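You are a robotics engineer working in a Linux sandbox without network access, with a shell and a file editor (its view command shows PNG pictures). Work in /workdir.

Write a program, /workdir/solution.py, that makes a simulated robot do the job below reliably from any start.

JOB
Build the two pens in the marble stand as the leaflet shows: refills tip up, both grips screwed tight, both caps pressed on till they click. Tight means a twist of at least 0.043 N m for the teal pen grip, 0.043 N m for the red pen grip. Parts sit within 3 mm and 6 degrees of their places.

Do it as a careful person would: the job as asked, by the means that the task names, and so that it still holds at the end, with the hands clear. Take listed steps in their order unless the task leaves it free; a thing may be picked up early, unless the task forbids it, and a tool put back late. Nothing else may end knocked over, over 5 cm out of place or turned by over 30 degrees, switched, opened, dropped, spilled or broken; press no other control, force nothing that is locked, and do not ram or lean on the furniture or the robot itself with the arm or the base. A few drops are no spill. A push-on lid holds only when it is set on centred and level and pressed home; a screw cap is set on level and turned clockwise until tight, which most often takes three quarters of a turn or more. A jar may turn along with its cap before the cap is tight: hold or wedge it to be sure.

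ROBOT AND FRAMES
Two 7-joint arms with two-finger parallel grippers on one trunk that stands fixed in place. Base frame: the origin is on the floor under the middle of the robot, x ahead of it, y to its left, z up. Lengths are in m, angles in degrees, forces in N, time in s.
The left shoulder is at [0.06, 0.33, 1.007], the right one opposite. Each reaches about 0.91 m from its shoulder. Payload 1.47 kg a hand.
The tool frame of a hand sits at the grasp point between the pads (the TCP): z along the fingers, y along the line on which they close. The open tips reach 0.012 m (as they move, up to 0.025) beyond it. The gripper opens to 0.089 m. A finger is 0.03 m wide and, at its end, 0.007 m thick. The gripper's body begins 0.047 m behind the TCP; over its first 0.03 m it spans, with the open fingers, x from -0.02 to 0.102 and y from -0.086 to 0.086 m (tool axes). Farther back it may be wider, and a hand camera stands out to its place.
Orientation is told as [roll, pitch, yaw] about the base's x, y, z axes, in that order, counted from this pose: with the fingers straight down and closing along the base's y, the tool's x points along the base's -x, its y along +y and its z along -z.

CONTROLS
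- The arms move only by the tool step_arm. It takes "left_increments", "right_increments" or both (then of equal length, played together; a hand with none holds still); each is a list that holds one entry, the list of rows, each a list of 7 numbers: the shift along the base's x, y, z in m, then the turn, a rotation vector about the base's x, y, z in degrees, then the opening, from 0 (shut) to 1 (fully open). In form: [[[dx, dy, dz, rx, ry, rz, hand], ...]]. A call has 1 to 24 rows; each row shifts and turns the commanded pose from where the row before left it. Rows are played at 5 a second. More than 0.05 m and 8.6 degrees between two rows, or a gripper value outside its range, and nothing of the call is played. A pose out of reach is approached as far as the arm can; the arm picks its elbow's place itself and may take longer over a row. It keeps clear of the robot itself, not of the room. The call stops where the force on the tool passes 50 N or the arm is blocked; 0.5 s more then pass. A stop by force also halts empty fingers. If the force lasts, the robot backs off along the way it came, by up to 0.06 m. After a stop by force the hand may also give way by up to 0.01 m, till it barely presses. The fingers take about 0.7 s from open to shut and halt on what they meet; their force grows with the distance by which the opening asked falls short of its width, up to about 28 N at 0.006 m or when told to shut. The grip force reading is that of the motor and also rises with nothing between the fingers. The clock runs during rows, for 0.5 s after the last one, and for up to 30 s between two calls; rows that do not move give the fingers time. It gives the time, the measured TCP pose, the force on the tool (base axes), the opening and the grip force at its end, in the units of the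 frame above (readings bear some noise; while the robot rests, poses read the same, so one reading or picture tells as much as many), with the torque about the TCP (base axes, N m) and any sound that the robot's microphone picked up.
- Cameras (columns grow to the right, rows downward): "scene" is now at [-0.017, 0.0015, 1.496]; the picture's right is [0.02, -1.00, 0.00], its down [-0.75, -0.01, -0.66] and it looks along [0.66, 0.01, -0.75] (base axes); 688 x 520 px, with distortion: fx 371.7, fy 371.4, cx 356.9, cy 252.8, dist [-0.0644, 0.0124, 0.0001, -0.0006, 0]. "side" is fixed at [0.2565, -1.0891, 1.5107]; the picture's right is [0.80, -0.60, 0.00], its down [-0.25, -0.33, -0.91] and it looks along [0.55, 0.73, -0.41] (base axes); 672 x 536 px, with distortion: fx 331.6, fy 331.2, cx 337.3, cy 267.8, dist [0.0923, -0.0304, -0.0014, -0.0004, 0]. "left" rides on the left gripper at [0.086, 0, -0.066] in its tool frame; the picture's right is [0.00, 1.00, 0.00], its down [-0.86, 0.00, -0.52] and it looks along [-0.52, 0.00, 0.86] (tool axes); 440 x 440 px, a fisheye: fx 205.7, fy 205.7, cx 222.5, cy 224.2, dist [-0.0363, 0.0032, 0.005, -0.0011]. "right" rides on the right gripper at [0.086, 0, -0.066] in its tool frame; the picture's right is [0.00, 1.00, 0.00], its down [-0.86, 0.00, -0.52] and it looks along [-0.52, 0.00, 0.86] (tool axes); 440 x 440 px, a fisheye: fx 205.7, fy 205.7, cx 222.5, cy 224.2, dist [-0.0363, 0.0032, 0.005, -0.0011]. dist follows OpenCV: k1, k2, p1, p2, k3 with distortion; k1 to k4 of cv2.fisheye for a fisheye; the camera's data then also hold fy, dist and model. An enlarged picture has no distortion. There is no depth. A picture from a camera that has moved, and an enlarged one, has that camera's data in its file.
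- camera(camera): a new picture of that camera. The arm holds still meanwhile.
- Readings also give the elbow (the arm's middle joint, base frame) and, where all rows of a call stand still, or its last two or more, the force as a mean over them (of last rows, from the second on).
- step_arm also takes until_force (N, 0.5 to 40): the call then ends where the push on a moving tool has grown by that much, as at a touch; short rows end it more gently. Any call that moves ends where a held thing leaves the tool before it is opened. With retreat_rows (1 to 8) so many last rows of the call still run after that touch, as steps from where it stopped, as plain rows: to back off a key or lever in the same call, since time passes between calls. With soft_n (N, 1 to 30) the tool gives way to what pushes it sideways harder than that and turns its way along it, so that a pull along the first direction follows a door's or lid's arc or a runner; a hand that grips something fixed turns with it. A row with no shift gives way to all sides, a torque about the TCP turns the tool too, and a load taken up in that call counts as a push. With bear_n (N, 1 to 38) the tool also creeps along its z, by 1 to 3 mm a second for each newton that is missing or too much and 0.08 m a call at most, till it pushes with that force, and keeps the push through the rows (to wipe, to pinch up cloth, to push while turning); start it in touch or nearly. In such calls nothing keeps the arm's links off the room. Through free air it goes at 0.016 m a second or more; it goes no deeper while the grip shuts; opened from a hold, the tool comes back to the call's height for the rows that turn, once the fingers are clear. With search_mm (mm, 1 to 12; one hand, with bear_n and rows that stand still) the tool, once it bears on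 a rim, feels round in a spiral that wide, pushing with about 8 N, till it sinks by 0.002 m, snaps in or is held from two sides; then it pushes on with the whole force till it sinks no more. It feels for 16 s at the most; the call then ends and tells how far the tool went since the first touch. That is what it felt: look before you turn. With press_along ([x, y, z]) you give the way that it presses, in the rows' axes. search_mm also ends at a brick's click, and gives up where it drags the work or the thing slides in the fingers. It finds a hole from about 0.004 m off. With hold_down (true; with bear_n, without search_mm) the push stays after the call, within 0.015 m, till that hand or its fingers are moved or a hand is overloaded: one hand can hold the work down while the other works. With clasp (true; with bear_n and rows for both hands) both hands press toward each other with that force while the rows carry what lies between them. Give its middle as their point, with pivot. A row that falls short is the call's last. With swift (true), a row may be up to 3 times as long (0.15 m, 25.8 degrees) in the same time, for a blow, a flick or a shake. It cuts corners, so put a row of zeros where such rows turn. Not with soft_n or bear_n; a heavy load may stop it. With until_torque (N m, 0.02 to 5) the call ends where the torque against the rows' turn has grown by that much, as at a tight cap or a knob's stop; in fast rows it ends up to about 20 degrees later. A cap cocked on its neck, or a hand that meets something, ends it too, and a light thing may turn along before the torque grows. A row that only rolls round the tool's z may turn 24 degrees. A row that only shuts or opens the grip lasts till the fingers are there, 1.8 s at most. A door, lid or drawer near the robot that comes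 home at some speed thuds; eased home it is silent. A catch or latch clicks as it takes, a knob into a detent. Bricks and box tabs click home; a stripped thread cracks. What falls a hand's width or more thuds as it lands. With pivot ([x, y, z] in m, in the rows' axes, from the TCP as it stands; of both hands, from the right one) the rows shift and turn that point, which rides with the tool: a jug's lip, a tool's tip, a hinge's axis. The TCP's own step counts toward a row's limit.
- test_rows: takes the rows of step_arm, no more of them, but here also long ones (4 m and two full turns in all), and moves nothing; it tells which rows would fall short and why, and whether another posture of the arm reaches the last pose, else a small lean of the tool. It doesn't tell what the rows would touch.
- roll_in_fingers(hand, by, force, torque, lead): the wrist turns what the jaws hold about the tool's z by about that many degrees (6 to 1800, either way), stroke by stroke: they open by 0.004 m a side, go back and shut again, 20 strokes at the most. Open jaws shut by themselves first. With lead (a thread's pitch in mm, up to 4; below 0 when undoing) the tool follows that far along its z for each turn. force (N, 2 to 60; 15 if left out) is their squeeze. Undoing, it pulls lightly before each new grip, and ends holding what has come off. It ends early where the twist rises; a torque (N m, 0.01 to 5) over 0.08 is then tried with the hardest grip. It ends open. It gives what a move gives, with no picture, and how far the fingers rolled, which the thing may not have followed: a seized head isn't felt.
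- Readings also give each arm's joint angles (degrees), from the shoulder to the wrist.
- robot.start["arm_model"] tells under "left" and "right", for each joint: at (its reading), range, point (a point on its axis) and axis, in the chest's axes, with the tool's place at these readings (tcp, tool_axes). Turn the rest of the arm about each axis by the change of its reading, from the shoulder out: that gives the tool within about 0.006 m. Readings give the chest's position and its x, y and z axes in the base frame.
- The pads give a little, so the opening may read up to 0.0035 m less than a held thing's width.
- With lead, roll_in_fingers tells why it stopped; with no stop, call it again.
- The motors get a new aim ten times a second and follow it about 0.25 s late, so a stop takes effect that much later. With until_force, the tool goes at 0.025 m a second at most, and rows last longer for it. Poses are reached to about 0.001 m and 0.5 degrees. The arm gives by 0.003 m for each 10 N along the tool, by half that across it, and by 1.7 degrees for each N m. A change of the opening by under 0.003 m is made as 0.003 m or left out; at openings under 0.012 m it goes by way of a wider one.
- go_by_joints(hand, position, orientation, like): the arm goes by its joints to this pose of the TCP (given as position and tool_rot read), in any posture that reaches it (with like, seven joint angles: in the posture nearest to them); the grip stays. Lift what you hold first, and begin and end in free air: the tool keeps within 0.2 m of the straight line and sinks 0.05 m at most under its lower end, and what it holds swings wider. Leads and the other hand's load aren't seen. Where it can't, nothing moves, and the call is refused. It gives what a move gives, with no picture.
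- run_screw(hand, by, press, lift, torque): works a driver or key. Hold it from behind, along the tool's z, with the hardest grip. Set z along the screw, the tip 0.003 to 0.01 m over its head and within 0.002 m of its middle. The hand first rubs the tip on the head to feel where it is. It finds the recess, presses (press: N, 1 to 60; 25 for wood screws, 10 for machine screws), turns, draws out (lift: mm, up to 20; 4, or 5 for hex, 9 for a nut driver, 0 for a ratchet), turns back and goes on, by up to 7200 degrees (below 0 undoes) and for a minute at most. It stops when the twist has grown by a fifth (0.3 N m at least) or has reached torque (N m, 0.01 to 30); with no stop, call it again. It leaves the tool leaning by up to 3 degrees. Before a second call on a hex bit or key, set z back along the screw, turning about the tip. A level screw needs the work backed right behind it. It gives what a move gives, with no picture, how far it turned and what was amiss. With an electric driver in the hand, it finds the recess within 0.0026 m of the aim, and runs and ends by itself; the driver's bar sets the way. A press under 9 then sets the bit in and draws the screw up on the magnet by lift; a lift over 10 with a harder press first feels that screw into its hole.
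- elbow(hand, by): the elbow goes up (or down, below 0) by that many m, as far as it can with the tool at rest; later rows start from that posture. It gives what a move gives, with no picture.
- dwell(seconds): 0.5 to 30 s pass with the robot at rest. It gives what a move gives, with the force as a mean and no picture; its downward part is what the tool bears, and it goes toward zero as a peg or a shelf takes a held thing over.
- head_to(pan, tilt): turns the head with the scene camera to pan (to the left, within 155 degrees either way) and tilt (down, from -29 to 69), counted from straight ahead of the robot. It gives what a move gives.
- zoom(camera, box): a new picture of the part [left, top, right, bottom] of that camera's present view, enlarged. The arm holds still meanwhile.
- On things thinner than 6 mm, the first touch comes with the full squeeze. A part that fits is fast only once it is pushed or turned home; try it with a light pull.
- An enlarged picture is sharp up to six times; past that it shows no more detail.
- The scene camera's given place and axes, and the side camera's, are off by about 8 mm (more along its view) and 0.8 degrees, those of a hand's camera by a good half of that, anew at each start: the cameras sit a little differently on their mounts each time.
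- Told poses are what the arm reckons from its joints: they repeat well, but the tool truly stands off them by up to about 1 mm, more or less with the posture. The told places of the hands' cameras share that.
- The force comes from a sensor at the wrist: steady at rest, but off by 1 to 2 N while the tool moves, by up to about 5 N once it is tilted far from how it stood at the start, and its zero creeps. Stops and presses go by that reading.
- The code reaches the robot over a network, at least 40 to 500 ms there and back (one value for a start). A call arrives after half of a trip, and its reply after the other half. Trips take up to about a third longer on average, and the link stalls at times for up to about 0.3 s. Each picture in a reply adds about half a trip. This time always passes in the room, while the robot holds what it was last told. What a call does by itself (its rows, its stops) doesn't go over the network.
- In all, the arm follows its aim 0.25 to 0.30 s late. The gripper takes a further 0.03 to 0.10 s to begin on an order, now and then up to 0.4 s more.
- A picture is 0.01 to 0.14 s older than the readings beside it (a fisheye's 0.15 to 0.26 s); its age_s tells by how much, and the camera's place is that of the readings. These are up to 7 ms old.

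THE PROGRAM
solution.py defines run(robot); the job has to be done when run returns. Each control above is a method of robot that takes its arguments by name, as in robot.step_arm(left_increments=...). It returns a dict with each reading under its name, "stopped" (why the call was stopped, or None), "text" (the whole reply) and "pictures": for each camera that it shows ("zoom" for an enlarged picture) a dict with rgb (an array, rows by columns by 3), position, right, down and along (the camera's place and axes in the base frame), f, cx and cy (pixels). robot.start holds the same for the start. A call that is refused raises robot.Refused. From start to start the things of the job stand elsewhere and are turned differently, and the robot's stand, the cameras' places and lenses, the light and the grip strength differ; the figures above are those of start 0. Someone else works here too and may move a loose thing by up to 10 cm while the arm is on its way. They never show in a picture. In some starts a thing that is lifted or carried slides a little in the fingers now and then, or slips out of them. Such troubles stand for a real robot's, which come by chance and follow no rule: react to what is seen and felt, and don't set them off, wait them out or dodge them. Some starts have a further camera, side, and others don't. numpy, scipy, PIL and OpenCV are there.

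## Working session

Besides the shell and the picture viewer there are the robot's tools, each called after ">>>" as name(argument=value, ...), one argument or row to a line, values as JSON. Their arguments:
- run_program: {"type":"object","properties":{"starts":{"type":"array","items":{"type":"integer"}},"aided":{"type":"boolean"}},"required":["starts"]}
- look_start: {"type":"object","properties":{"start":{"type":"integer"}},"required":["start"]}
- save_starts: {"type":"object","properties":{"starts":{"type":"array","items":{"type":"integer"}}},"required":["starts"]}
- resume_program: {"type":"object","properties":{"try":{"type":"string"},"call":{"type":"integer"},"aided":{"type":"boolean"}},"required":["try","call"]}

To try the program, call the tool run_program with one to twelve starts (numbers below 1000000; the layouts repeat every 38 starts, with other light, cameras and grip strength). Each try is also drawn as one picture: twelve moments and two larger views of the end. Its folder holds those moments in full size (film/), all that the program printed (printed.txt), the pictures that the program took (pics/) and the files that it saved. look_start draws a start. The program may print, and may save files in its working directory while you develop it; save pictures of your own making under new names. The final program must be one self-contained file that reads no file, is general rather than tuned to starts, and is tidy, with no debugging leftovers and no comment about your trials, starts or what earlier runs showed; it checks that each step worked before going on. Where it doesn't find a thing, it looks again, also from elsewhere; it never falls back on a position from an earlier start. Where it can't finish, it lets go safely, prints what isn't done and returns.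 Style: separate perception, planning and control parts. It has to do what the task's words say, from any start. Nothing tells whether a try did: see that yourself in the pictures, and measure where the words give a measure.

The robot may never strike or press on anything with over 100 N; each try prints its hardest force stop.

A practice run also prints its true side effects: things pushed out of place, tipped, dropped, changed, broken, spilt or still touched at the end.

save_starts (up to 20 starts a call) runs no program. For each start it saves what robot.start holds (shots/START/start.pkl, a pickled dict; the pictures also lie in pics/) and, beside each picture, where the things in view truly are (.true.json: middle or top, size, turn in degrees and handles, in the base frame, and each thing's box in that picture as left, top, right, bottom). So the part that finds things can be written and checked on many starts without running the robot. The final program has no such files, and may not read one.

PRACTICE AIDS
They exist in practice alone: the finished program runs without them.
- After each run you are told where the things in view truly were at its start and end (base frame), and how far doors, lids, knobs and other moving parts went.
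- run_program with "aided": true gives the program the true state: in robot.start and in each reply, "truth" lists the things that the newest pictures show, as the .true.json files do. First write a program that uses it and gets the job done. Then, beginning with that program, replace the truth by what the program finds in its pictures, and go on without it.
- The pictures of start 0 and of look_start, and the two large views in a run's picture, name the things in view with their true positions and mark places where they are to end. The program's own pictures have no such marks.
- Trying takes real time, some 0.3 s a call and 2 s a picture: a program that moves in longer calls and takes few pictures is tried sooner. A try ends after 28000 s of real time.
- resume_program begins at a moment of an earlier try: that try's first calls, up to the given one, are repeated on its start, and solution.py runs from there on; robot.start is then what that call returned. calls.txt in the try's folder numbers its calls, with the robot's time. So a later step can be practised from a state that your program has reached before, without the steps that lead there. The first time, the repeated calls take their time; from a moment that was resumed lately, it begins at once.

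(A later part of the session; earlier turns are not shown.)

```bash
cd /workdir; ls /tmp/done1; wc -l /tmp/new.txt /tmp/old.txt; tail -n 40 /tmp/new.txt; echo ------; tail -n 40 /tmp/old.txt
```

```text
0 /tmp/new.txt
0 total
------ls: cannot access '/tmp/done1': No such file or directory
wc: /tmp/old.txt: No such file or directory
tail: cannot open '/tmp/old.txt' for reading: No such file or directory
```

```bash
cd /workdir; wc -l src/*; cat src/00_head* src/75_workshop*
```

```text
    19 src/00_head.py
   144 src/10_geometry.py
   207 src/20_shapes.py
   126 src/25_world.py
   263 src/30_vision.py
   330 src/40_survey.py
   102 src/45_closeup.py
    72 src/50_kinematics.py
   432 src/60_planning.py
   160 src/70_control.py
   264 src/75_workshop.py
   323 src/80_job.py
  2442 total
"""Builds two rollerball pens in the marble stand, following the leaflet.

Barrels, rings, refills, grips and caps are found with the hand cameras, which calibrate
themselves on the stand's sockets. The file runs from geometry through perception, planning
and control to the job itself. Lengths are in m and angles in degrees.
"""
import collections
import contextlib
import copy
import itertools
from dataclasses import dataclass, field, replace
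from functools import cached_property, partial

import cv2
import numpy as np
from scipy.optimize import least_squares
from scipy.spatial import KDTree
from scipy.spatial.transform import Rotation



# ======================================================================================
# Control: both hands at the table
# ======================================================================================

TABLE_GUESS = 0.74          # only starts the search; the height is measured on the stand
LOOKOUTS = ((-0.15, 0.16, 0.32), (-0.07, 0.22, 0.30), (-0.24, 0.13, 0.28))      # from the stand, to either side
HIGH = 1.12                 # at this height the hands clear everything on the tables


@dataclass
class Load:
    """A part in a hand."""
    hand: Hand
    part: Part
    held: Pose              # its pose in the tool frame
    width: float            # the opening read when it was gripped


class Workshop:
    """Moves the hands about the table, looks at it, and takes things up and puts them down."""

    def __init__(self, robot):
        link = Link(robot)
        self.hands = {side: Hand(link, side) for side in SIDES}
        self.arms = [hand.arm for hand in self.hands.values()]
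        self.scene = Scene()
        self.load = None
        self.lookouts = itertools.cycle(LOOKOUTS)

    def outline(self, hand):
        """Points of what a hand holds, in its tool frame."""
        return [self.load.held(self.load.part.kind.shape.skin)] if self.load and self.load.hand is hand else []

    def travel(self, hand, goal, opening=None):
        """Goes over the things to a pose; the fingers take a new opening on the way, once aloft."""
        opening = hand.asked if opening is None else opening
        load = self.outline(hand)
        up, across, down = route(self.scene, hand.arm, hand.aim, goal, max(hand.asked, opening), load)
        pace = 0.012 if load else 0.04
        if abs(opening - hand.asked) < 0.001:
            hand.follow([up, across], pace)
        else:
            hand.follow([up])
            hand.asked = opening
            hand.follow([across])
            if abs(hand.opening - opening) > 0.002:
                hand.grip(opening)
        hand.raise_elbow()
        hand.follow([down], pace)

    def parking(self, hand):
        return in_plane(hand.arm, [0.36, 0.46 * np.sign(hand.arm.shoulder[1]), HIGH], 12)

    def take_over(self, side):
        """Gets the other hand out of the way and gives this one."""
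        other = self.hands[SIDES[side == 'left']]
        if other.pose.gap(self.parking(other))[0] > 0.02:
            self.travel(other, self.parking(other))
        return self.hands[side]

    def get_ready(self):
        """Raises both hands and brings the arms into a posture with the elbows up."""
        for hand in self.hands.values():
            hand.move(hand.arm.within_reach(hand.aim.shifted(UP * (HIGH + 0.01 - hand.aim.p[2]))), pace=0.04)
        waiting = sorted(self.hands.values(), key=lambda hand: abs(hand.pose.p[1]))
        for (x, y), hand in itertools.product(((0.45, 0.30), (0.48, 0.22), (0.42, 0.40)), list(waiting)):
            pose = in_plane(hand.arm, [x, y * np.sign(hand.arm.shoulder[1]), HIGH + 0.01], 15)
            if hand in waiting:
                with contextlib.suppress(Trouble):
                    hand.swing_to(pose, [hand.arm.bearing(pose.p), -20, 0, 115, 0, 70, 0])
                    waiting.remove(hand)
        for hand in waiting:
            hand.move(*traverse(hand.arm, hand.aim, self.parking(hand))[1:], pace=0.04)

    def overhead(self, hand, low, high, table):
        """An overhead view of a stretch of the table, from where the hand is."""
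        ys = np.linspace(low[1], high[1], 1 + round((high[1] - low[1]) / 0.3))
        tiles = [hand.look([(x, y, table) for x in (low[0], high[0]) for y in pair], 0.008)
                 for pair in zip(ys[:-1], ys[1:])]
        return overhead_view(tiles, low, high, table)

    def find_stand(self):
        """Looks for the stand with either hand, from several places."""
        for (x, y), hand in itertools.product(((0.50, 0.17), (0.58, 0.25), (0.42, 0.14)), self.hands.values()):
            pose = hand.arm.within_reach(in_plane(hand.arm, [x, y * np.sign(hand.arm.shoulder[1]), HIGH], 15))
            hand.move(*traverse(hand.arm, hand.aim, pose)[1:], pace=0.04)
            self.scene.stand = find_stand([self.overhead(hand, (0.45, -0.33), (0.95, 0.33), TABLE_GUESS)], TABLE_GUESS)
            if self.scene.stand:
                return
        raise Trouble('the stand was not found')

    def feel_height(self, hand, point):
        """The height at which the shut finger tips meet a surface near a point; None if they don't."""
        tool = plan_touch([hand.arm], point)[1]
        hand.move(tool.shifted(0.006 * UP))
        hand.settle(tool.shifted(0.006 * UP))
        return point[2] + hand.pose.p[2] - tool.p[2] if hand.feel_down(0.012, 2, pace=0.001) else None

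    def feel_stand(self, hand, middle):
        """The height of the stand's top, felt in front of its middle."""
        point = middle - 0.02 * self.scene.stand.R[:, 0]
        above = plan_touch([hand.arm], point)[1].shifted(0.02 * UP)
        self.travel(hand, above, 0.0)
        height = self.feel_height(hand, point)
        self.travel(hand, aloft(self.scene, hand.arm, above, FULL_OPENING), FULL_OPENING)
        if not height:
            raise Trouble(f'the {hand.side} hand did not feel the stand')
        return height

    def calibrate(self, hand):
        """Finds how a hand's camera sits on its mount; gives the stand's pose as that hand sees it."""
        scene, fits = self.scene, ([], [])
        hand.correction = Pose(np.zeros(3))
        top = scene.stand.at(STAND_TOP)
        for tilt, roll, back in ((30, 0, 0.02), (18, 55, 0.02), (8, 0, 0.06), (18, -55, 0.02), (45, 0, 0.02)):
            pose = in_plane(hand.arm, top - back * level(hand.arm.bearing(top)), tilt, roll)
            self.travel(hand, aloft(scene, hand.arm, pose, FULL_OPENING))
            view = hand.look([scene.stand(place + STAND_TOP * UP) for place in SOCKET_PLACES.values()], 0.035)
            for found, fit in zip(fits, find_sockets(view, scene.stand)):
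                found += [fit] if fit.quality > 0.7 else []
        if min(map(len, fits)) < 3:
            raise Trouble(f'the {hand.side} camera did not see the sockets')
        middle = np.mean(calibrate_camera(fits)[1], axis=0)
        correction, (teal, red), scatter = calibrate_camera(fits, self.feel_stand(hand, middle))
        if scatter > 4 or abs(apart(teal, red) - apart(*SOCKET_PLACES.values())) > 0.002:
            raise Trouble(f'the views of the {hand.side} camera do not agree')
        hand.correction = correction
        return upright((teal + red) / 2 - STAND_TOP * UP, heading(teal - red) - 90)

    def calibrate_both(self):
        """Calibrates both cameras, and makes both hands agree on the stand's place."""
        seen = {}
        for side in SIDES:
            self.scene.stand = seen[side] = self.calibrate(self.take_over(side))
        if seen['left'].gap(seen['right'])[0] > 0.005:
            raise Trouble("the hands do not agree on the stand's place")
        self.scene.stand = seen['left'].toward(seen['right'], 0.5)
        for side, hand in self.hands.items():
            hand.offset = self.scene.stand.p - seen[side].p
            hand.aim = hand.aim.shifted(hand.offset)

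    def close_up(self, place, reach):
        hands = sorted(self.hands.values(), key=lambda hand: apart(hand.pose.p, place))
        return [hand.look(place, reach) for hand in hands]

    def survey(self):
        """Looks over the whole table with both hands; from other places while parts are missing."""
        scene = self.scene
        for x, y, height in itertools.islice(self.lookouts, len(LOOKOUTS)):
            for hand in sorted(self.hands.values(), key=lambda hand: abs(hand.pose.p[1])):
                point = scene.stand([x, y * np.sign(hand.arm.shoulder[1]), height])
                point[1] = np.sign(hand.arm.shoulder[1]) * max(np.sign(hand.arm.shoulder[1]) * point[1], 0.08)
                self.travel(hand, aloft(scene, hand.arm, in_plane(hand.arm, point, 18), hand.asked, self.outline(hand)))
            low, high = scene.stand.p[:2] + (-0.26, -0.31), scene.stand.p[:2] + (0.24, 0.36)
            views = [self.overhead(hand, low, high, scene.table) for hand in self.hands.values()]
            scene.in_hand = [self.load.part] if self.load else []
            survey(scene, views, self.close_up)
            if all(scene.missing(kind) <= 0 for kind in KINDS):
                return

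    def refind(self, hand, part, span):
        pose = refind(hand.look(part.skin, span + 0.006), self.scene, part, span)
        if not pose:
            raise Trouble(f'the {part.kind.name} is not where it was')
        part.pose = pose

    def hover(self, hand, tool, part, opening):
        """The pose above a grasp at which the finger tips clear the part."""
        tips = tool(box_corners(gripper_boxes(opening)[:1]))[:, 2].min()
        return hand.arm.within_reach(tool.shifted(UP * (part.skin[:, 2].max() + 0.012 - tips)), 0.004)

    def approach(self, pick):
        """Looks at a part from above and from close by; tells whether the pick still holds good."""
        hand, part = self.take_over(pick.side), pick.part
        self.travel(hand, aloft(self.scene, hand.arm, pick.tool, pick.opening), pick.opening)
        self.refind(hand, part, 0.008)
        hand.follow([climb(hand.arm, self.hover(hand, pick.tool, part, pick.opening), hand.aim)[::-1]])
        self.refind(hand, part, 0.003)
        return still_possible(self.scene, hand.arm, pick)

    def take(self, pick):
        """Grips the part that the hand has approached, and lifts it a little."""
        hand, part = self.hands[pick.side], pick.part
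        self.scene.failed_grasps.append(pick.tool)
        self.lower_fingers(hand, pick)
        tool = hand.pose
        hand.grip(0)
        if not part.kind.widths[0] - 0.004 < hand.opening < pick.width + 0.002:
            hand.grip(pick.opening)
            raise Trouble(f'the fingers did not close on the {part.kind.name}')
        held = tool.inverse @ part.pose
        self.load = Load(hand, part, held.shifted(-EY * held.at(part.kind.shape.length / 2)[1]), hand.opening)
        self.scene.loose.remove(part)
        self.scene.failed_grasps.pop()
        hand.move(hand.aim.shifted(0.025 * UP), pace=0.005)
        self.check_load()

    def lower_fingers(self, hand, pick):
        """Brings the open fingers down round a part; round a low one until they touch what it lies on."""
        tool = pick.tool
        above = self.hover(hand, tool, pick.part, pick.opening)
        hand.move(above)
        tips = tool(box_corners(gripper_boxes(pick.opening)[:1]))[:, 2].min()
        touching = tips - self.scene.support(pick.part.middle) < 0.0025
        met = hand.feel_down(above.p[2] - tool.p[2] - 0.004, 3, pace=0.004)
        if not met:
            hand.settle(tool.shifted(0.004 * UP))
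            met = hand.feel_down(0.008 if touching else 0.004, 3, pace=0.001)
        if met:
            closing_drop = max(tip_reach(pick.width) - tip_reach(pick.opening), 0)
            hand.move(hand.aim.shifted((TIP_HEIGHT + closing_drop) * UP))
        if hand.pose.p[2] > tool.p[2] + 0.0025:
            raise Trouble(f'the fingers met something beside the {pick.part.kind.name}')

    def check_load(self):
        if self.load.hand.opening < self.load.width - 0.0035:
            name, self.load = self.load.part.kind.name, None
            raise Trouble(f'the {name} slipped out of the fingers')

    def measure_load(self, mouth):
        """Sees how the load sits in the fingers; gives the view, which also shows a point below it."""
        self.check_load()
        load, length = self.load, self.load.part.kind.shape.length
        guess = load.hand.pose @ load.held
        views = [load.hand.look([guess.p, guess.at(min(length, CAP.length)), mouth], 0.018)]
        if length > CAP.length:
            views.append(load.hand.look([guess.p, guess.at(length)], 0.016))
        pose = find_in_hand(views, load.part.kind, views[0].tool @ load.held, self.scene.solids())
        if not pose:
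            raise Trouble('it is not seen in the fingers')
        load.held = views[0].tool.inverse @ pose
        return views[0]

    def let_go(self, opening):
        """Opens the fingers and gives the part that they held."""
        load, self.load = self.load, None
        load.part.pose = load.hand.pose @ load.held
        load.hand.grip(opening)
        return load.part

    def put_down(self, rest):
        """Sets the load down on the table in a pose."""
        load = self.load
        self.travel(load.hand, (rest @ load.held.inverse).shifted(0.03 * UP))
        self.check_load()
        load.hand.feel_down(0.045, 3, pace=0.004)
        self.let_go(load.width + 0.016).pose = rest
        self.scene.loose.append(load.part)

    def drag(self, side, tool, shift):
        """Sets the shut finger tips lightly on a part and draws it along."""
        hand = self.take_over(side)
        self.travel(hand, tool.shifted(0.015 * UP), 0.0)
        if hand.feel_down(0.022, 3):
            hand.move(hand.aim.shifted(shift), pace=0.004)

    def inspect(self, hand, colour, low, high):
        """Yields slanting views of a stretch of a pen, each from another side."""
        ends = [self.scene.in_pen(colour, height).p for height in (low, high)]
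        for tool in viewpoints(self.scene, hand.arm, np.mean(ends, axis=0), hand.asked)[:3]:
            self.travel(hand, tool)
            yield hand.look(ends, 0.02)
```

```bash
cd /workdir; cat src/70_control* src/80_job*; ps aux | grep t_survey | head
```

```text
# ======================================================================================
# Control: one hand with its camera
# ======================================================================================

class Link:
    """The robot and its latest readings."""

    def __init__(self, robot):
        self.robot = robot
        self.readings = robot.start

    def call(self, control, **arguments):
        try:
            reply = getattr(self.robot, control)(**arguments)
        except self.robot.Refused as refusal:
            raise Trouble(f'{control} was refused: {refusal}') from refusal
        if 'left_position' in reply:
            self.readings = reply
        return reply


class Hand:
    """Moves one arm and takes pictures with its camera. `aim` mirrors the commanded pose."""

    def __init__(self, link, side):
        self.link, self.side = link, side
        self.arm = ArmModel(link.readings, side)
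        self.lens = link.readings['pictures'][side]
        self.correction = Pose(np.zeros(3))     # of the camera's place on its mount
        self.offset = np.zeros(3)               # makes its readings agree with the other hand's
        self.aim = self.pose
        self.asked = self.opening

    def reading(self, name):
        return np.array(self.link.readings[f'{self.side}_{name}'], float)

    @property
    def pose(self):
        return Pose(self.reading('position') + self.offset, axes_from_told(self.reading('tool_rot')))

    @property
    def opening(self):
        return float(self.reading('opening'))

    @property
    def force(self):
        return self.reading('contact_force')

    def play(self, poses, **options):
        """Plays poses as rows, with the opening last asked for, and gives the last reply."""
        for first in range(0, len(poses), 24):
            line = [self.aim, *poses[first:first + 24]]
            rows = [[*map(float, b.p - a.p), *map(float, turn_vector(b.R @ a.R.T)), min(self.asked / FULL_OPENING, 1.0)]
                    for a, b in zip(line[:-1], line[1:])]
            reply = self.link.call('step_arm', **{f'{self.side}_increments': [rows]}, **options)
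            self.aim = self.pose if 'bear_n' in options else self.nearest_on(line) if reply['stopped'] else line[-1]
            if reply['stopped']:
                break
        return reply

    def nearest_on(self, line):
        """The pose along a line of poses that lies nearest to the tool."""
        poses = [a.toward(b, share) for a, b in zip(line[:-1], line[1:]) for share in np.linspace(0, 1, 11)]
        return min(poses, key=lambda pose: np.hypot(*(np.array(pose.gap(self.pose)) * [1, 0.001])))

    def cut(self, poses, pace):
        """Straight stretches through poses, cut into steps of at most a pace, and turns to match."""
        steps, last, spin = [], self.aim, min(320 * pace, 8.0)
        for pose in poses:
            distance, angle = last.gap(pose)
            count = int(np.ceil(max(distance / pace, angle / spin, 1e-6)))
            steps += [last.toward(pose, (k + 1) / count) for k in range(count)]
            last = pose
        return steps

    def move(self, *poses, pace=0.025):
        """Moves through free air."""
        reply = self.play(self.cut(poses + poses[-1:], pace))
        if not reply['stopped'] and not self.pose.near(poses[-1], 0.0015, 0.7):
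            self.aim = self.pose
            reply = self.play(self.cut(poses[-1:] * 2, pace))
        if reply['stopped'] or not self.pose.near(poses[-1], 0.005, 2.5):
            self.aim = self.pose
            raise Trouble(f"the {self.side} hand did not arrive: {reply['stopped'] or 'it fell short'}")

    def follow(self, legs, pace=0.04):
        """Moves along the legs of a route, and pauses at its corners so as not to cut them."""
        poses = []
        for leg in legs:
            if not leg[0].near(leg[-1], 0.0005, 0.2):
                poses += leg[1:] + leg[-1:]
        if poses:
            self.move(*poses[:-1], pace=pace)

    def settle(self, goal, tolerance=0.0005):
        """Nudges the tool toward a goal while it reads more than a level tolerance off."""
        for _ in range(2):
            miss = goal.p - self.pose.p
            if np.hypot(*miss[:2]) > tolerance or abs(miss[2]) > 0.001:
                self.play([self.aim.shifted(0.7 * miss)] * 2)

    def feel_down(self, depth, force, pace=0.002):
        """Goes down by a depth unless it meets a force first; tells whether it met one."""
        return bool(self.play(self.cut([self.aim.shifted(-depth * UP)], pace), until_force=force)['stopped'])

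    def search_down(self, width):
        """Feels round in a spiral for the hole that the held part has just missed."""
        self.play([self.aim] * 3, bear_n=8, search_mm=1000 * width, press_along=[0, 0, -1])

    def push(self, limit):
        """Pushes straight down, harder and harder up to a force, until a click is heard; tells whether it was."""
        start, zero, clicked = self.pose, self.force[2], False
        for _ in range(20):
            drift = (self.pose.p - start.p) * [1, 1, 0]
            reply = self.play(self.cut([self.aim.shifted(-0.0025 * UP - drift)] * 2, 0.001))
            clicked = bool(reply.get('heard'))
            if clicked or reply['stopped'] or self.force[2] - zero > limit or self.pose.p[2] < start.p[2] - 0.012:
                break
        self.play(self.cut([start], 0.005))
        return clicked

    def grip(self, opening):
        self.asked = opening
        self.play([self.aim] * 2)

    def raise_elbow(self):
        """Brings the elbow back up, as it wanders with the moves; not while a roll holds it aside."""
        posture, elbow = self.arm.posture(self.pose), self.reading('elbow')
        if posture.roll < 45 and np.linalg.norm(posture.elbow - elbow) > 0.07:
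            with contextlib.suppress(Trouble):
                self.link.call('elbow', hand=self.side, by=float(posture.elbow[2] - elbow[2] + 0.01))

    def swing_to(self, pose, joints):
        """Goes to a pose by the joints, to take up a new posture."""
        self.link.call('go_by_joints', hand=self.side, position=(pose.p - self.offset).tolist(),
                       orientation=told_from_axes(pose.R), like=[float(q) for q in joints])
        self.aim = self.pose

    def fisheye_pixels(self, points):
        local = (self.pose @ CAMERA_MOUNT @ self.correction).inverse(points)
        off_axis = np.hypot(local[:, 0], local[:, 1]) + 1e-9
        angle = np.arctan2(off_axis, local[:, 2])
        bent = angle * (1 + sum(k * angle ** (2 * n + 2) for n, k in enumerate(self.lens['dist'])))
        return np.array([self.lens['cx'], self.lens['cy']]) + local[:, :2] * (self.lens['f'] * bent / off_axis)[:, None]

    def look(self, points, margin=0.012):
        """An enlarged picture that shows these points with a margin round them."""
        points = np.atleast_2d(points)
        pixels = self.fisheye_pixels(np.vstack([points + margin * d for d in np.vstack([np.eye(3), -np.eye(3)])]))
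        size = np.array(self.lens['rgb'].shape[1::-1])
        half = float(np.clip(np.ptp(pixels, axis=0).max() / 2, 34, 130))
        middle = np.clip((pixels.min(axis=0) + pixels.max(axis=0)) / 2, half, size - half)
        box = [int(round(v)) for v in (*(middle - half), *(middle + half))]
        picture = self.link.call('zoom', camera=self.side, box=box)['pictures']['zoom']
        axes = Rotation.from_matrix(np.array([picture['right'], picture['down'], picture['along']]).T).as_matrix()
        camera = Pose(picture['position'] + self.offset, axes).toward(self.pose @ CAMERA_MOUNT, 0.5)
        return View(picture['rgb'], picture['f'], (picture['cx'], picture['cy']), camera @ self.correction,
                    camera @ CAMERA_MOUNT.inverse, self.opening)


# ======================================================================================
# The job
# ======================================================================================

TIGHT = 0.07                # N m; the twist asked for, and room for the sensor's error
THREAD = 1100               # about how far a grip turns before it is tight
SOCKET_PLAY = 5.0           # how far tightening turns a barrel in its socket
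HARDEST_PUSH = 43           # N
ATTEMPTS = 8


@dataclass(frozen=True)
class Step:
    action: object
    kind: Kind
    colour: str
    outcome: str

    def __str__(self):
        return f"the {self.colour} pen's {self.kind.name} {self.outcome}"


class Job:
    """The leaflet's steps, each checked, and tried again after a fresh look if it goes wrong."""

    def __init__(self, robot):
        self.shop = Workshop(robot)
        self.scene = self.shop.scene
        self.done = set()
        self.clicked = set()    # the caps that were heard to snap on
        self.unsure = False     # of what the last try at a step has left on the pen
        finishes = {GRIPS: [(self.screw, 'screwed tight')],
                    CAPS: [(self.turn_clip, 'turned to the front'), (self.press, 'pressed on')]}
        self.steps = [Step(action, kind, colour, outcome) for kind, colour in itertools.product(KINDS, COLOURS)
                      for action, outcome in [(self.fit, 'put in place'), *finishes.get(kind, [])]]

    def steps_left(self):
        return [step for step in self.steps if step not in self.done]

    def prepare(self):
        self.shop.get_ready()
        for _ in range(ATTEMPTS):
            try:
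                self.shop.find_stand()
                return self.shop.calibrate_both()
            except Trouble as trouble:
                print(f'Trouble with getting ready: {trouble}.')
        raise Trouble('the cameras could not be calibrated')

    def work(self):
        self.prepare()
        failures, surveyed = collections.Counter(), False
        while self.steps_left():
            step = self.steps_left()[0]
            try:
                if not surveyed:
                    self.recover(step, failures[step])
                    surveyed = True
                step.action(step.kind, step.colour)
                self.done.add(step)
                self.unsure = False
            except Trouble as trouble:
                print(f'Trouble with getting {step}: {trouble}.')
                failures[step] += 1
                surveyed, self.unsure = False, True
                if failures[step] == ATTEMPTS:
                    return

    def recover(self, step, failures):
        """Frees empty fingers, looks over the table, and puts a load down that keeps failing."""
        shop = self.shop
        with contextlib.suppress(Trouble):
            if shop.load:
                shop.check_load()
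        for hand in shop.hands.values():
            if not shop.outline(hand) and hand.asked == 0:
                hand.grip(hand.opening + 0.012)
        shop.survey()
        if shop.load and failures > 1:
            self.put_aside(step.colour)

    def put_aside(self, colour):
        shop, load = self.shop, self.shop.load
        rest = plan_putting(self.scene, shop.arms, load.hand.side, load.part, load.held, colour)
        if not rest:
            raise Trouble(f'there is no room to put the {load.part.kind.name} down')
        shop.take_over(load.hand.side)
        shop.put_down(rest)

    def finish(self):
        """Lets go of anything that is still held, and takes the hands away."""
        shop = self.shop
        if shop.load:
            with contextlib.suppress(Trouble):
                self.put_aside(None)
        for hand in shop.hands.values():
            with contextlib.suppress(Trouble):
                if not shop.outline(hand) and hand.asked == 0:
                    hand.grip(hand.opening + 0.012)
                if self.scene.stand:
                    shop.travel(hand, shop.parking(hand))

    # ---- putting a part in place ----

    def fit(self, kind, colour):
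        """Puts a part into a pen, and takes it up again if it is then seen to sit too high."""
        shop, scene = self.shop, self.scene
        place, own = kind.seat + kind.travel, colour if kind.coloured else None
        height = self.height_on_pen(kind, colour, place) if self.unsure and not shop.load else None
        for _ in range(3):
            if height and height > place + 0.002:
                scene.loose.append(Part(kind, own, scene.in_pen(colour, height)))
                self.pick_up(scene.loose[-1:], colour)
            elif height is not None:
                return scene.pens[colour].append(Part(kind, own, scene.in_pen(colour, place)))
            elif not shop.load:
                self.pick_up(scene.supply(kind, colour), colour)
            if not any(self.insert(colour) for _ in range(3)):
                raise Trouble('it does not go in')
            shop.let_go(kind.widths[1] + 0.012)
            height = self.height_on_pen(kind, colour, place)
            if height is None:
                break
        raise Trouble('it is not seen in its place')

    def pick_up(self, parts, colour):
        """Takes one of these parts for a pen; a part that lies awkwardly is first shifted or dragged."""
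        shop = self.shop
        if not parts:
            raise Trouble('the part was not found')
        for _ in range(4):
            pick = plan_pick(self.scene, shop.arms, parts, colour)
            pick, rest = (pick, None) if pick else plan_shift(self.scene, shop.arms, parts, colour)
            if not pick:
                break
            if shop.approach(pick):
                shop.take(pick)
                if not rest:
                    return
                shop.put_down(rest)
        drag = plan_drag(self.scene, shop.arms, parts)
        if drag:
            shop.drag(*drag)
        raise Trouble('the part had to be drawn into the open first' if drag else 'no hand can get at the part')

    def line_up(self, colour):
        """Holds the load beside a pen's mouth, and measures both in one picture. Gives the pose
        that the part would have on the socket's floor."""
        shop, scene, load = self.shop, self.scene, self.shop.load
        hand, kind = shop.take_over(load.hand.side), load.part.kind
        placing = plan_placing(scene, hand.arm, load.part, load.held, colour)
        if not placing:
            raise Trouble('the hand cannot bring it to the pen')
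        over = scene.in_pen(colour, kind.entry + HOVER) @ upright(np.zeros(3), placing[1])
        tool = over @ load.held.inverse
        forward = unit(np.cross(UP, tool.R[:, 1]))
        camera_ahead = forward @ ((tool @ CAMERA_MOUNT).p - over.p) > -0.015
        offsets = (-0.022, -0.032) if camera_ahead else (0.022, 0.010) if tool.axis[2] < -0.15 else (0.010, 0.0)
        feature = {BARRELS: SOCKET, CAPS: RING}.get(kind, BARREL_TOP)
        for offset in offsets:
            shop.travel(hand, tool.shifted(offset * forward))
            view = shop.measure_load(scene.in_pen(colour, min(kind.entry, NECK.z1)).p)
            floor = find_pen(view, scene, colour, feature, [(kind.shape, view.tool @ load.held)])
            if floor is not None:
                return Pose(floor, over.R)
        raise Trouble('the pen is not where it was')

    def insert(self, colour):
        """Lowers the load into a pen, feeling for the mouth if it misses; tells whether it went in."""
        floor, load = self.line_up(colour), self.shop.load
        hand, kind = load.hand, load.part.kind
        tool = floor.shifted((kind.entry + 0.003) * UP) @ load.held.inverse
        hand.move(tool.shifted((HOVER - 0.003) * UP), pace=0.01)
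        if not hand.feel_down(HOVER - 0.003, 3, pace=0.004):
            hand.settle(tool)

        def height():
            return (hand.pose @ load.held).p[2] - floor.p[2]

        low, searches = release_height(kind, load.held) - 0.002, 0
        while True:
            before = height()
            hand.feel_down(max(before - low, 0), 3)
            self.shop.check_load()
            stuck = height() > before - 0.0015
            if height() < kind.engaged or stuck and searches == 2:
                return height() < kind.engaged
            if stuck:
                hand.search_down(0.003)
                searches += 1

    def inspector(self, colour):
        """The hand that is at the stand; if neither is, the one on that pen's side."""
        pen = self.scene.in_pen(colour, 0).p
        return self.shop.take_over(min(self.shop.hands.values(), key=lambda hand: apart(hand.pose.p, pen)).side)

    def height_on_pen(self, kind, colour, expected):
        """How high the foot of a part is seen in a pen, or None. A height that is more than
        expected has to be borne out from other sides."""
        low, heights = STAND_TOP - SOCKET_FLOOR if kind is BARRELS else SHOULDER, []
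        for view in self.shop.inspect(self.inspector(colour), colour, low, kind.seat + kind.shape.length):
            height = find_on_pen(view, self.scene, colour, kind)
            heights += [] if height is None else [height]
            if heights and np.mean(heights) < expected + 0.0012:
                break
        return float(np.median(heights)) if heights else None

    # ---- turning and pressing a part on its pen ----

    def pinpoint(self, hand, colour):
        """The foot of the top part of a pen, from where the hand is. A part that has come off
        has to be put in place anew."""
        part = self.scene.pens[colour][-1]
        foot = find_top_part(hand.look(part.skin, 0.008), self.scene, part)
        if foot is None:
            self.doubt(colour)
        return foot

    def doubt(self, colour):
        part = self.scene.pens[colour].pop()
        self.done -= {step for step in self.steps if step.kind is part.kind and step.colour == colour}
        raise Trouble(f'the {part.kind.name} is not seen on the pen')

    def reach_for(self, hand, sweep, colour, azimuth):
        """Brings the open fingers round the top part of a pen, and gives that part's foot."""
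        shop, part = self.shop, self.scene.pens[colour][-1]
        shop.travel(hand, shop.hover(hand, sweep.tool(part.pose.p, azimuth), part, sweep.opening), sweep.opening)
        foot = self.pinpoint(hand, colour)
        tool = sweep.tool(foot, azimuth)
        above = shop.hover(hand, tool, part, sweep.opening)
        hand.move(above)
        if hand.feel_down(above.p[2] - tool.p[2], 4, pace=0.004):
            raise Trouble('the fingers met something on the pen')
        hand.settle(tool)
        return foot

    def clasp(self, hand, kind):
        hand.grip(0)
        if not kind.widths[0] - 0.004 < hand.opening < kind.widths[1] + 0.002:
            raise Trouble(f'the fingers did not close on the {kind.name}')

    def screw(self, kind, colour):
        """Turns the grip stroke by stroke, until two strokes in a row meet the full twist at once."""
        part = self.scene.pens[colour][-1]
        sweep = plan_sweep(self.scene, self.shop.arms, part, colour)
        hand, step = self.shop.take_over(sweep.side), 8 if sweep.tilt else 20
        foot = self.reach_for(hand, sweep, colour, sweep.high)
        turned = firm = 0
        while True:
            self.clasp(hand, kind)
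            hand.play([hand.aim.shifted(-0.001 * UP)])
            trial = sweep.arc(hand.aim, foot, sweep.high - 30, 3)
            met = turned > THREAD and hand.play(trial, until_torque=TIGHT)['stopped']
            firm, end = (firm + 1, sweep.high - 45) if met else (0, sweep.low)
            hand.play(sweep.arc(hand.aim, foot, end, 5 if met else step))
            turned += sweep.high - end
            if firm == 2:
                break
            hand.grip(sweep.opening)
            if turned > 2 * THREAD:
                raise Trouble('it does not get tight')
            hand.play(sweep.arc(hand.aim, foot, sweep.high, step) + [sweep.tool(foot, sweep.high)])
            hand.settle(sweep.tool(foot, sweep.high), 0.0007)
        hand.play(sweep.arc(hand.aim, foot, end + SOCKET_PLAY, 2.5))
        hand.grip(sweep.opening)
        height = self.height_on_pen(kind, colour, kind.seat)
        if height is None or height > kind.seat + 0.0015:
            raise Trouble('it is not down on its seat')
        part.pose = self.scene.in_pen(colour, kind.seat)

    def clip_heading(self, hand, colour):
        part = self.scene.pens[colour][-1]
        for view in self.shop.inspect(hand, colour, SHOULDER, CAPS.seat + CAP.length):
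            foot = find_top_part(view, self.scene, part)
            if foot is not None:
                return find_clip(view, upright(foot), colour)
        self.doubt(colour)

    def turn_clip(self, kind, colour):
        """Turns a cap on its pen until its clip faces the front."""
        sweep = plan_sweep(self.scene, self.shop.arms, self.scene.pens[colour][-1], colour)
        for tolerance in np.geomspace(2.5, 4.5, 7):
            clip = self.clip_heading(self.inspector(colour), colour)
            error = wrap(self.scene.stand.yaw + 180 - clip)
            if abs(error) < tolerance:
                return
            hand = self.shop.take_over(sweep.side)
            azimuth, end = sweep.stroke_for(clip, error)
            foot = self.reach_for(hand, sweep, colour, azimuth)
            self.clasp(hand, kind)
            hand.play(sweep.arc(hand.aim, foot, end, 6))
            hand.grip(sweep.opening)
        raise Trouble('the clip does not come to the front')

    def press(self, kind, colour):
        """Presses a cap on with the shut finger tips till it clicks, and feels whether it is home."""
        shop, part = self.shop, self.scene.pens[colour][-1]
        side, tool = plan_touch(shop.arms, part.pose.at(CAP.length))
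        hand = shop.take_over(side)
        shop.travel(hand, tool.shifted(0.025 * UP), 0.035)
        top = self.pinpoint(hand, colour) + CAP.length * UP
        hand.grip(0)
        if not shop.feel_height(hand, top):
            self.doubt(colour)
        if hand.push(HARDEST_PUSH):
            self.clicked.add(part)
        home, height = self.scene.in_pen(colour, kind.seat), shop.feel_height(hand, top)
        if not height or height > home.at(CAP.length)[2] + (0.004 if part in self.clicked else 0.001):
            raise Trouble('it did not click home')
        part.pose = home


def run(robot):
    job = Job(robot)
    try:
        job.work()
    except Trouble as trouble:
        print(f'Stopped: {trouble}.')
    job.finish()
    for step in job.steps_left():
        print(f'Not done: {step}.')
agent    11224  0.0  0.0   4320  2688 ?        S    19:35   0:00 grep t_survey
```

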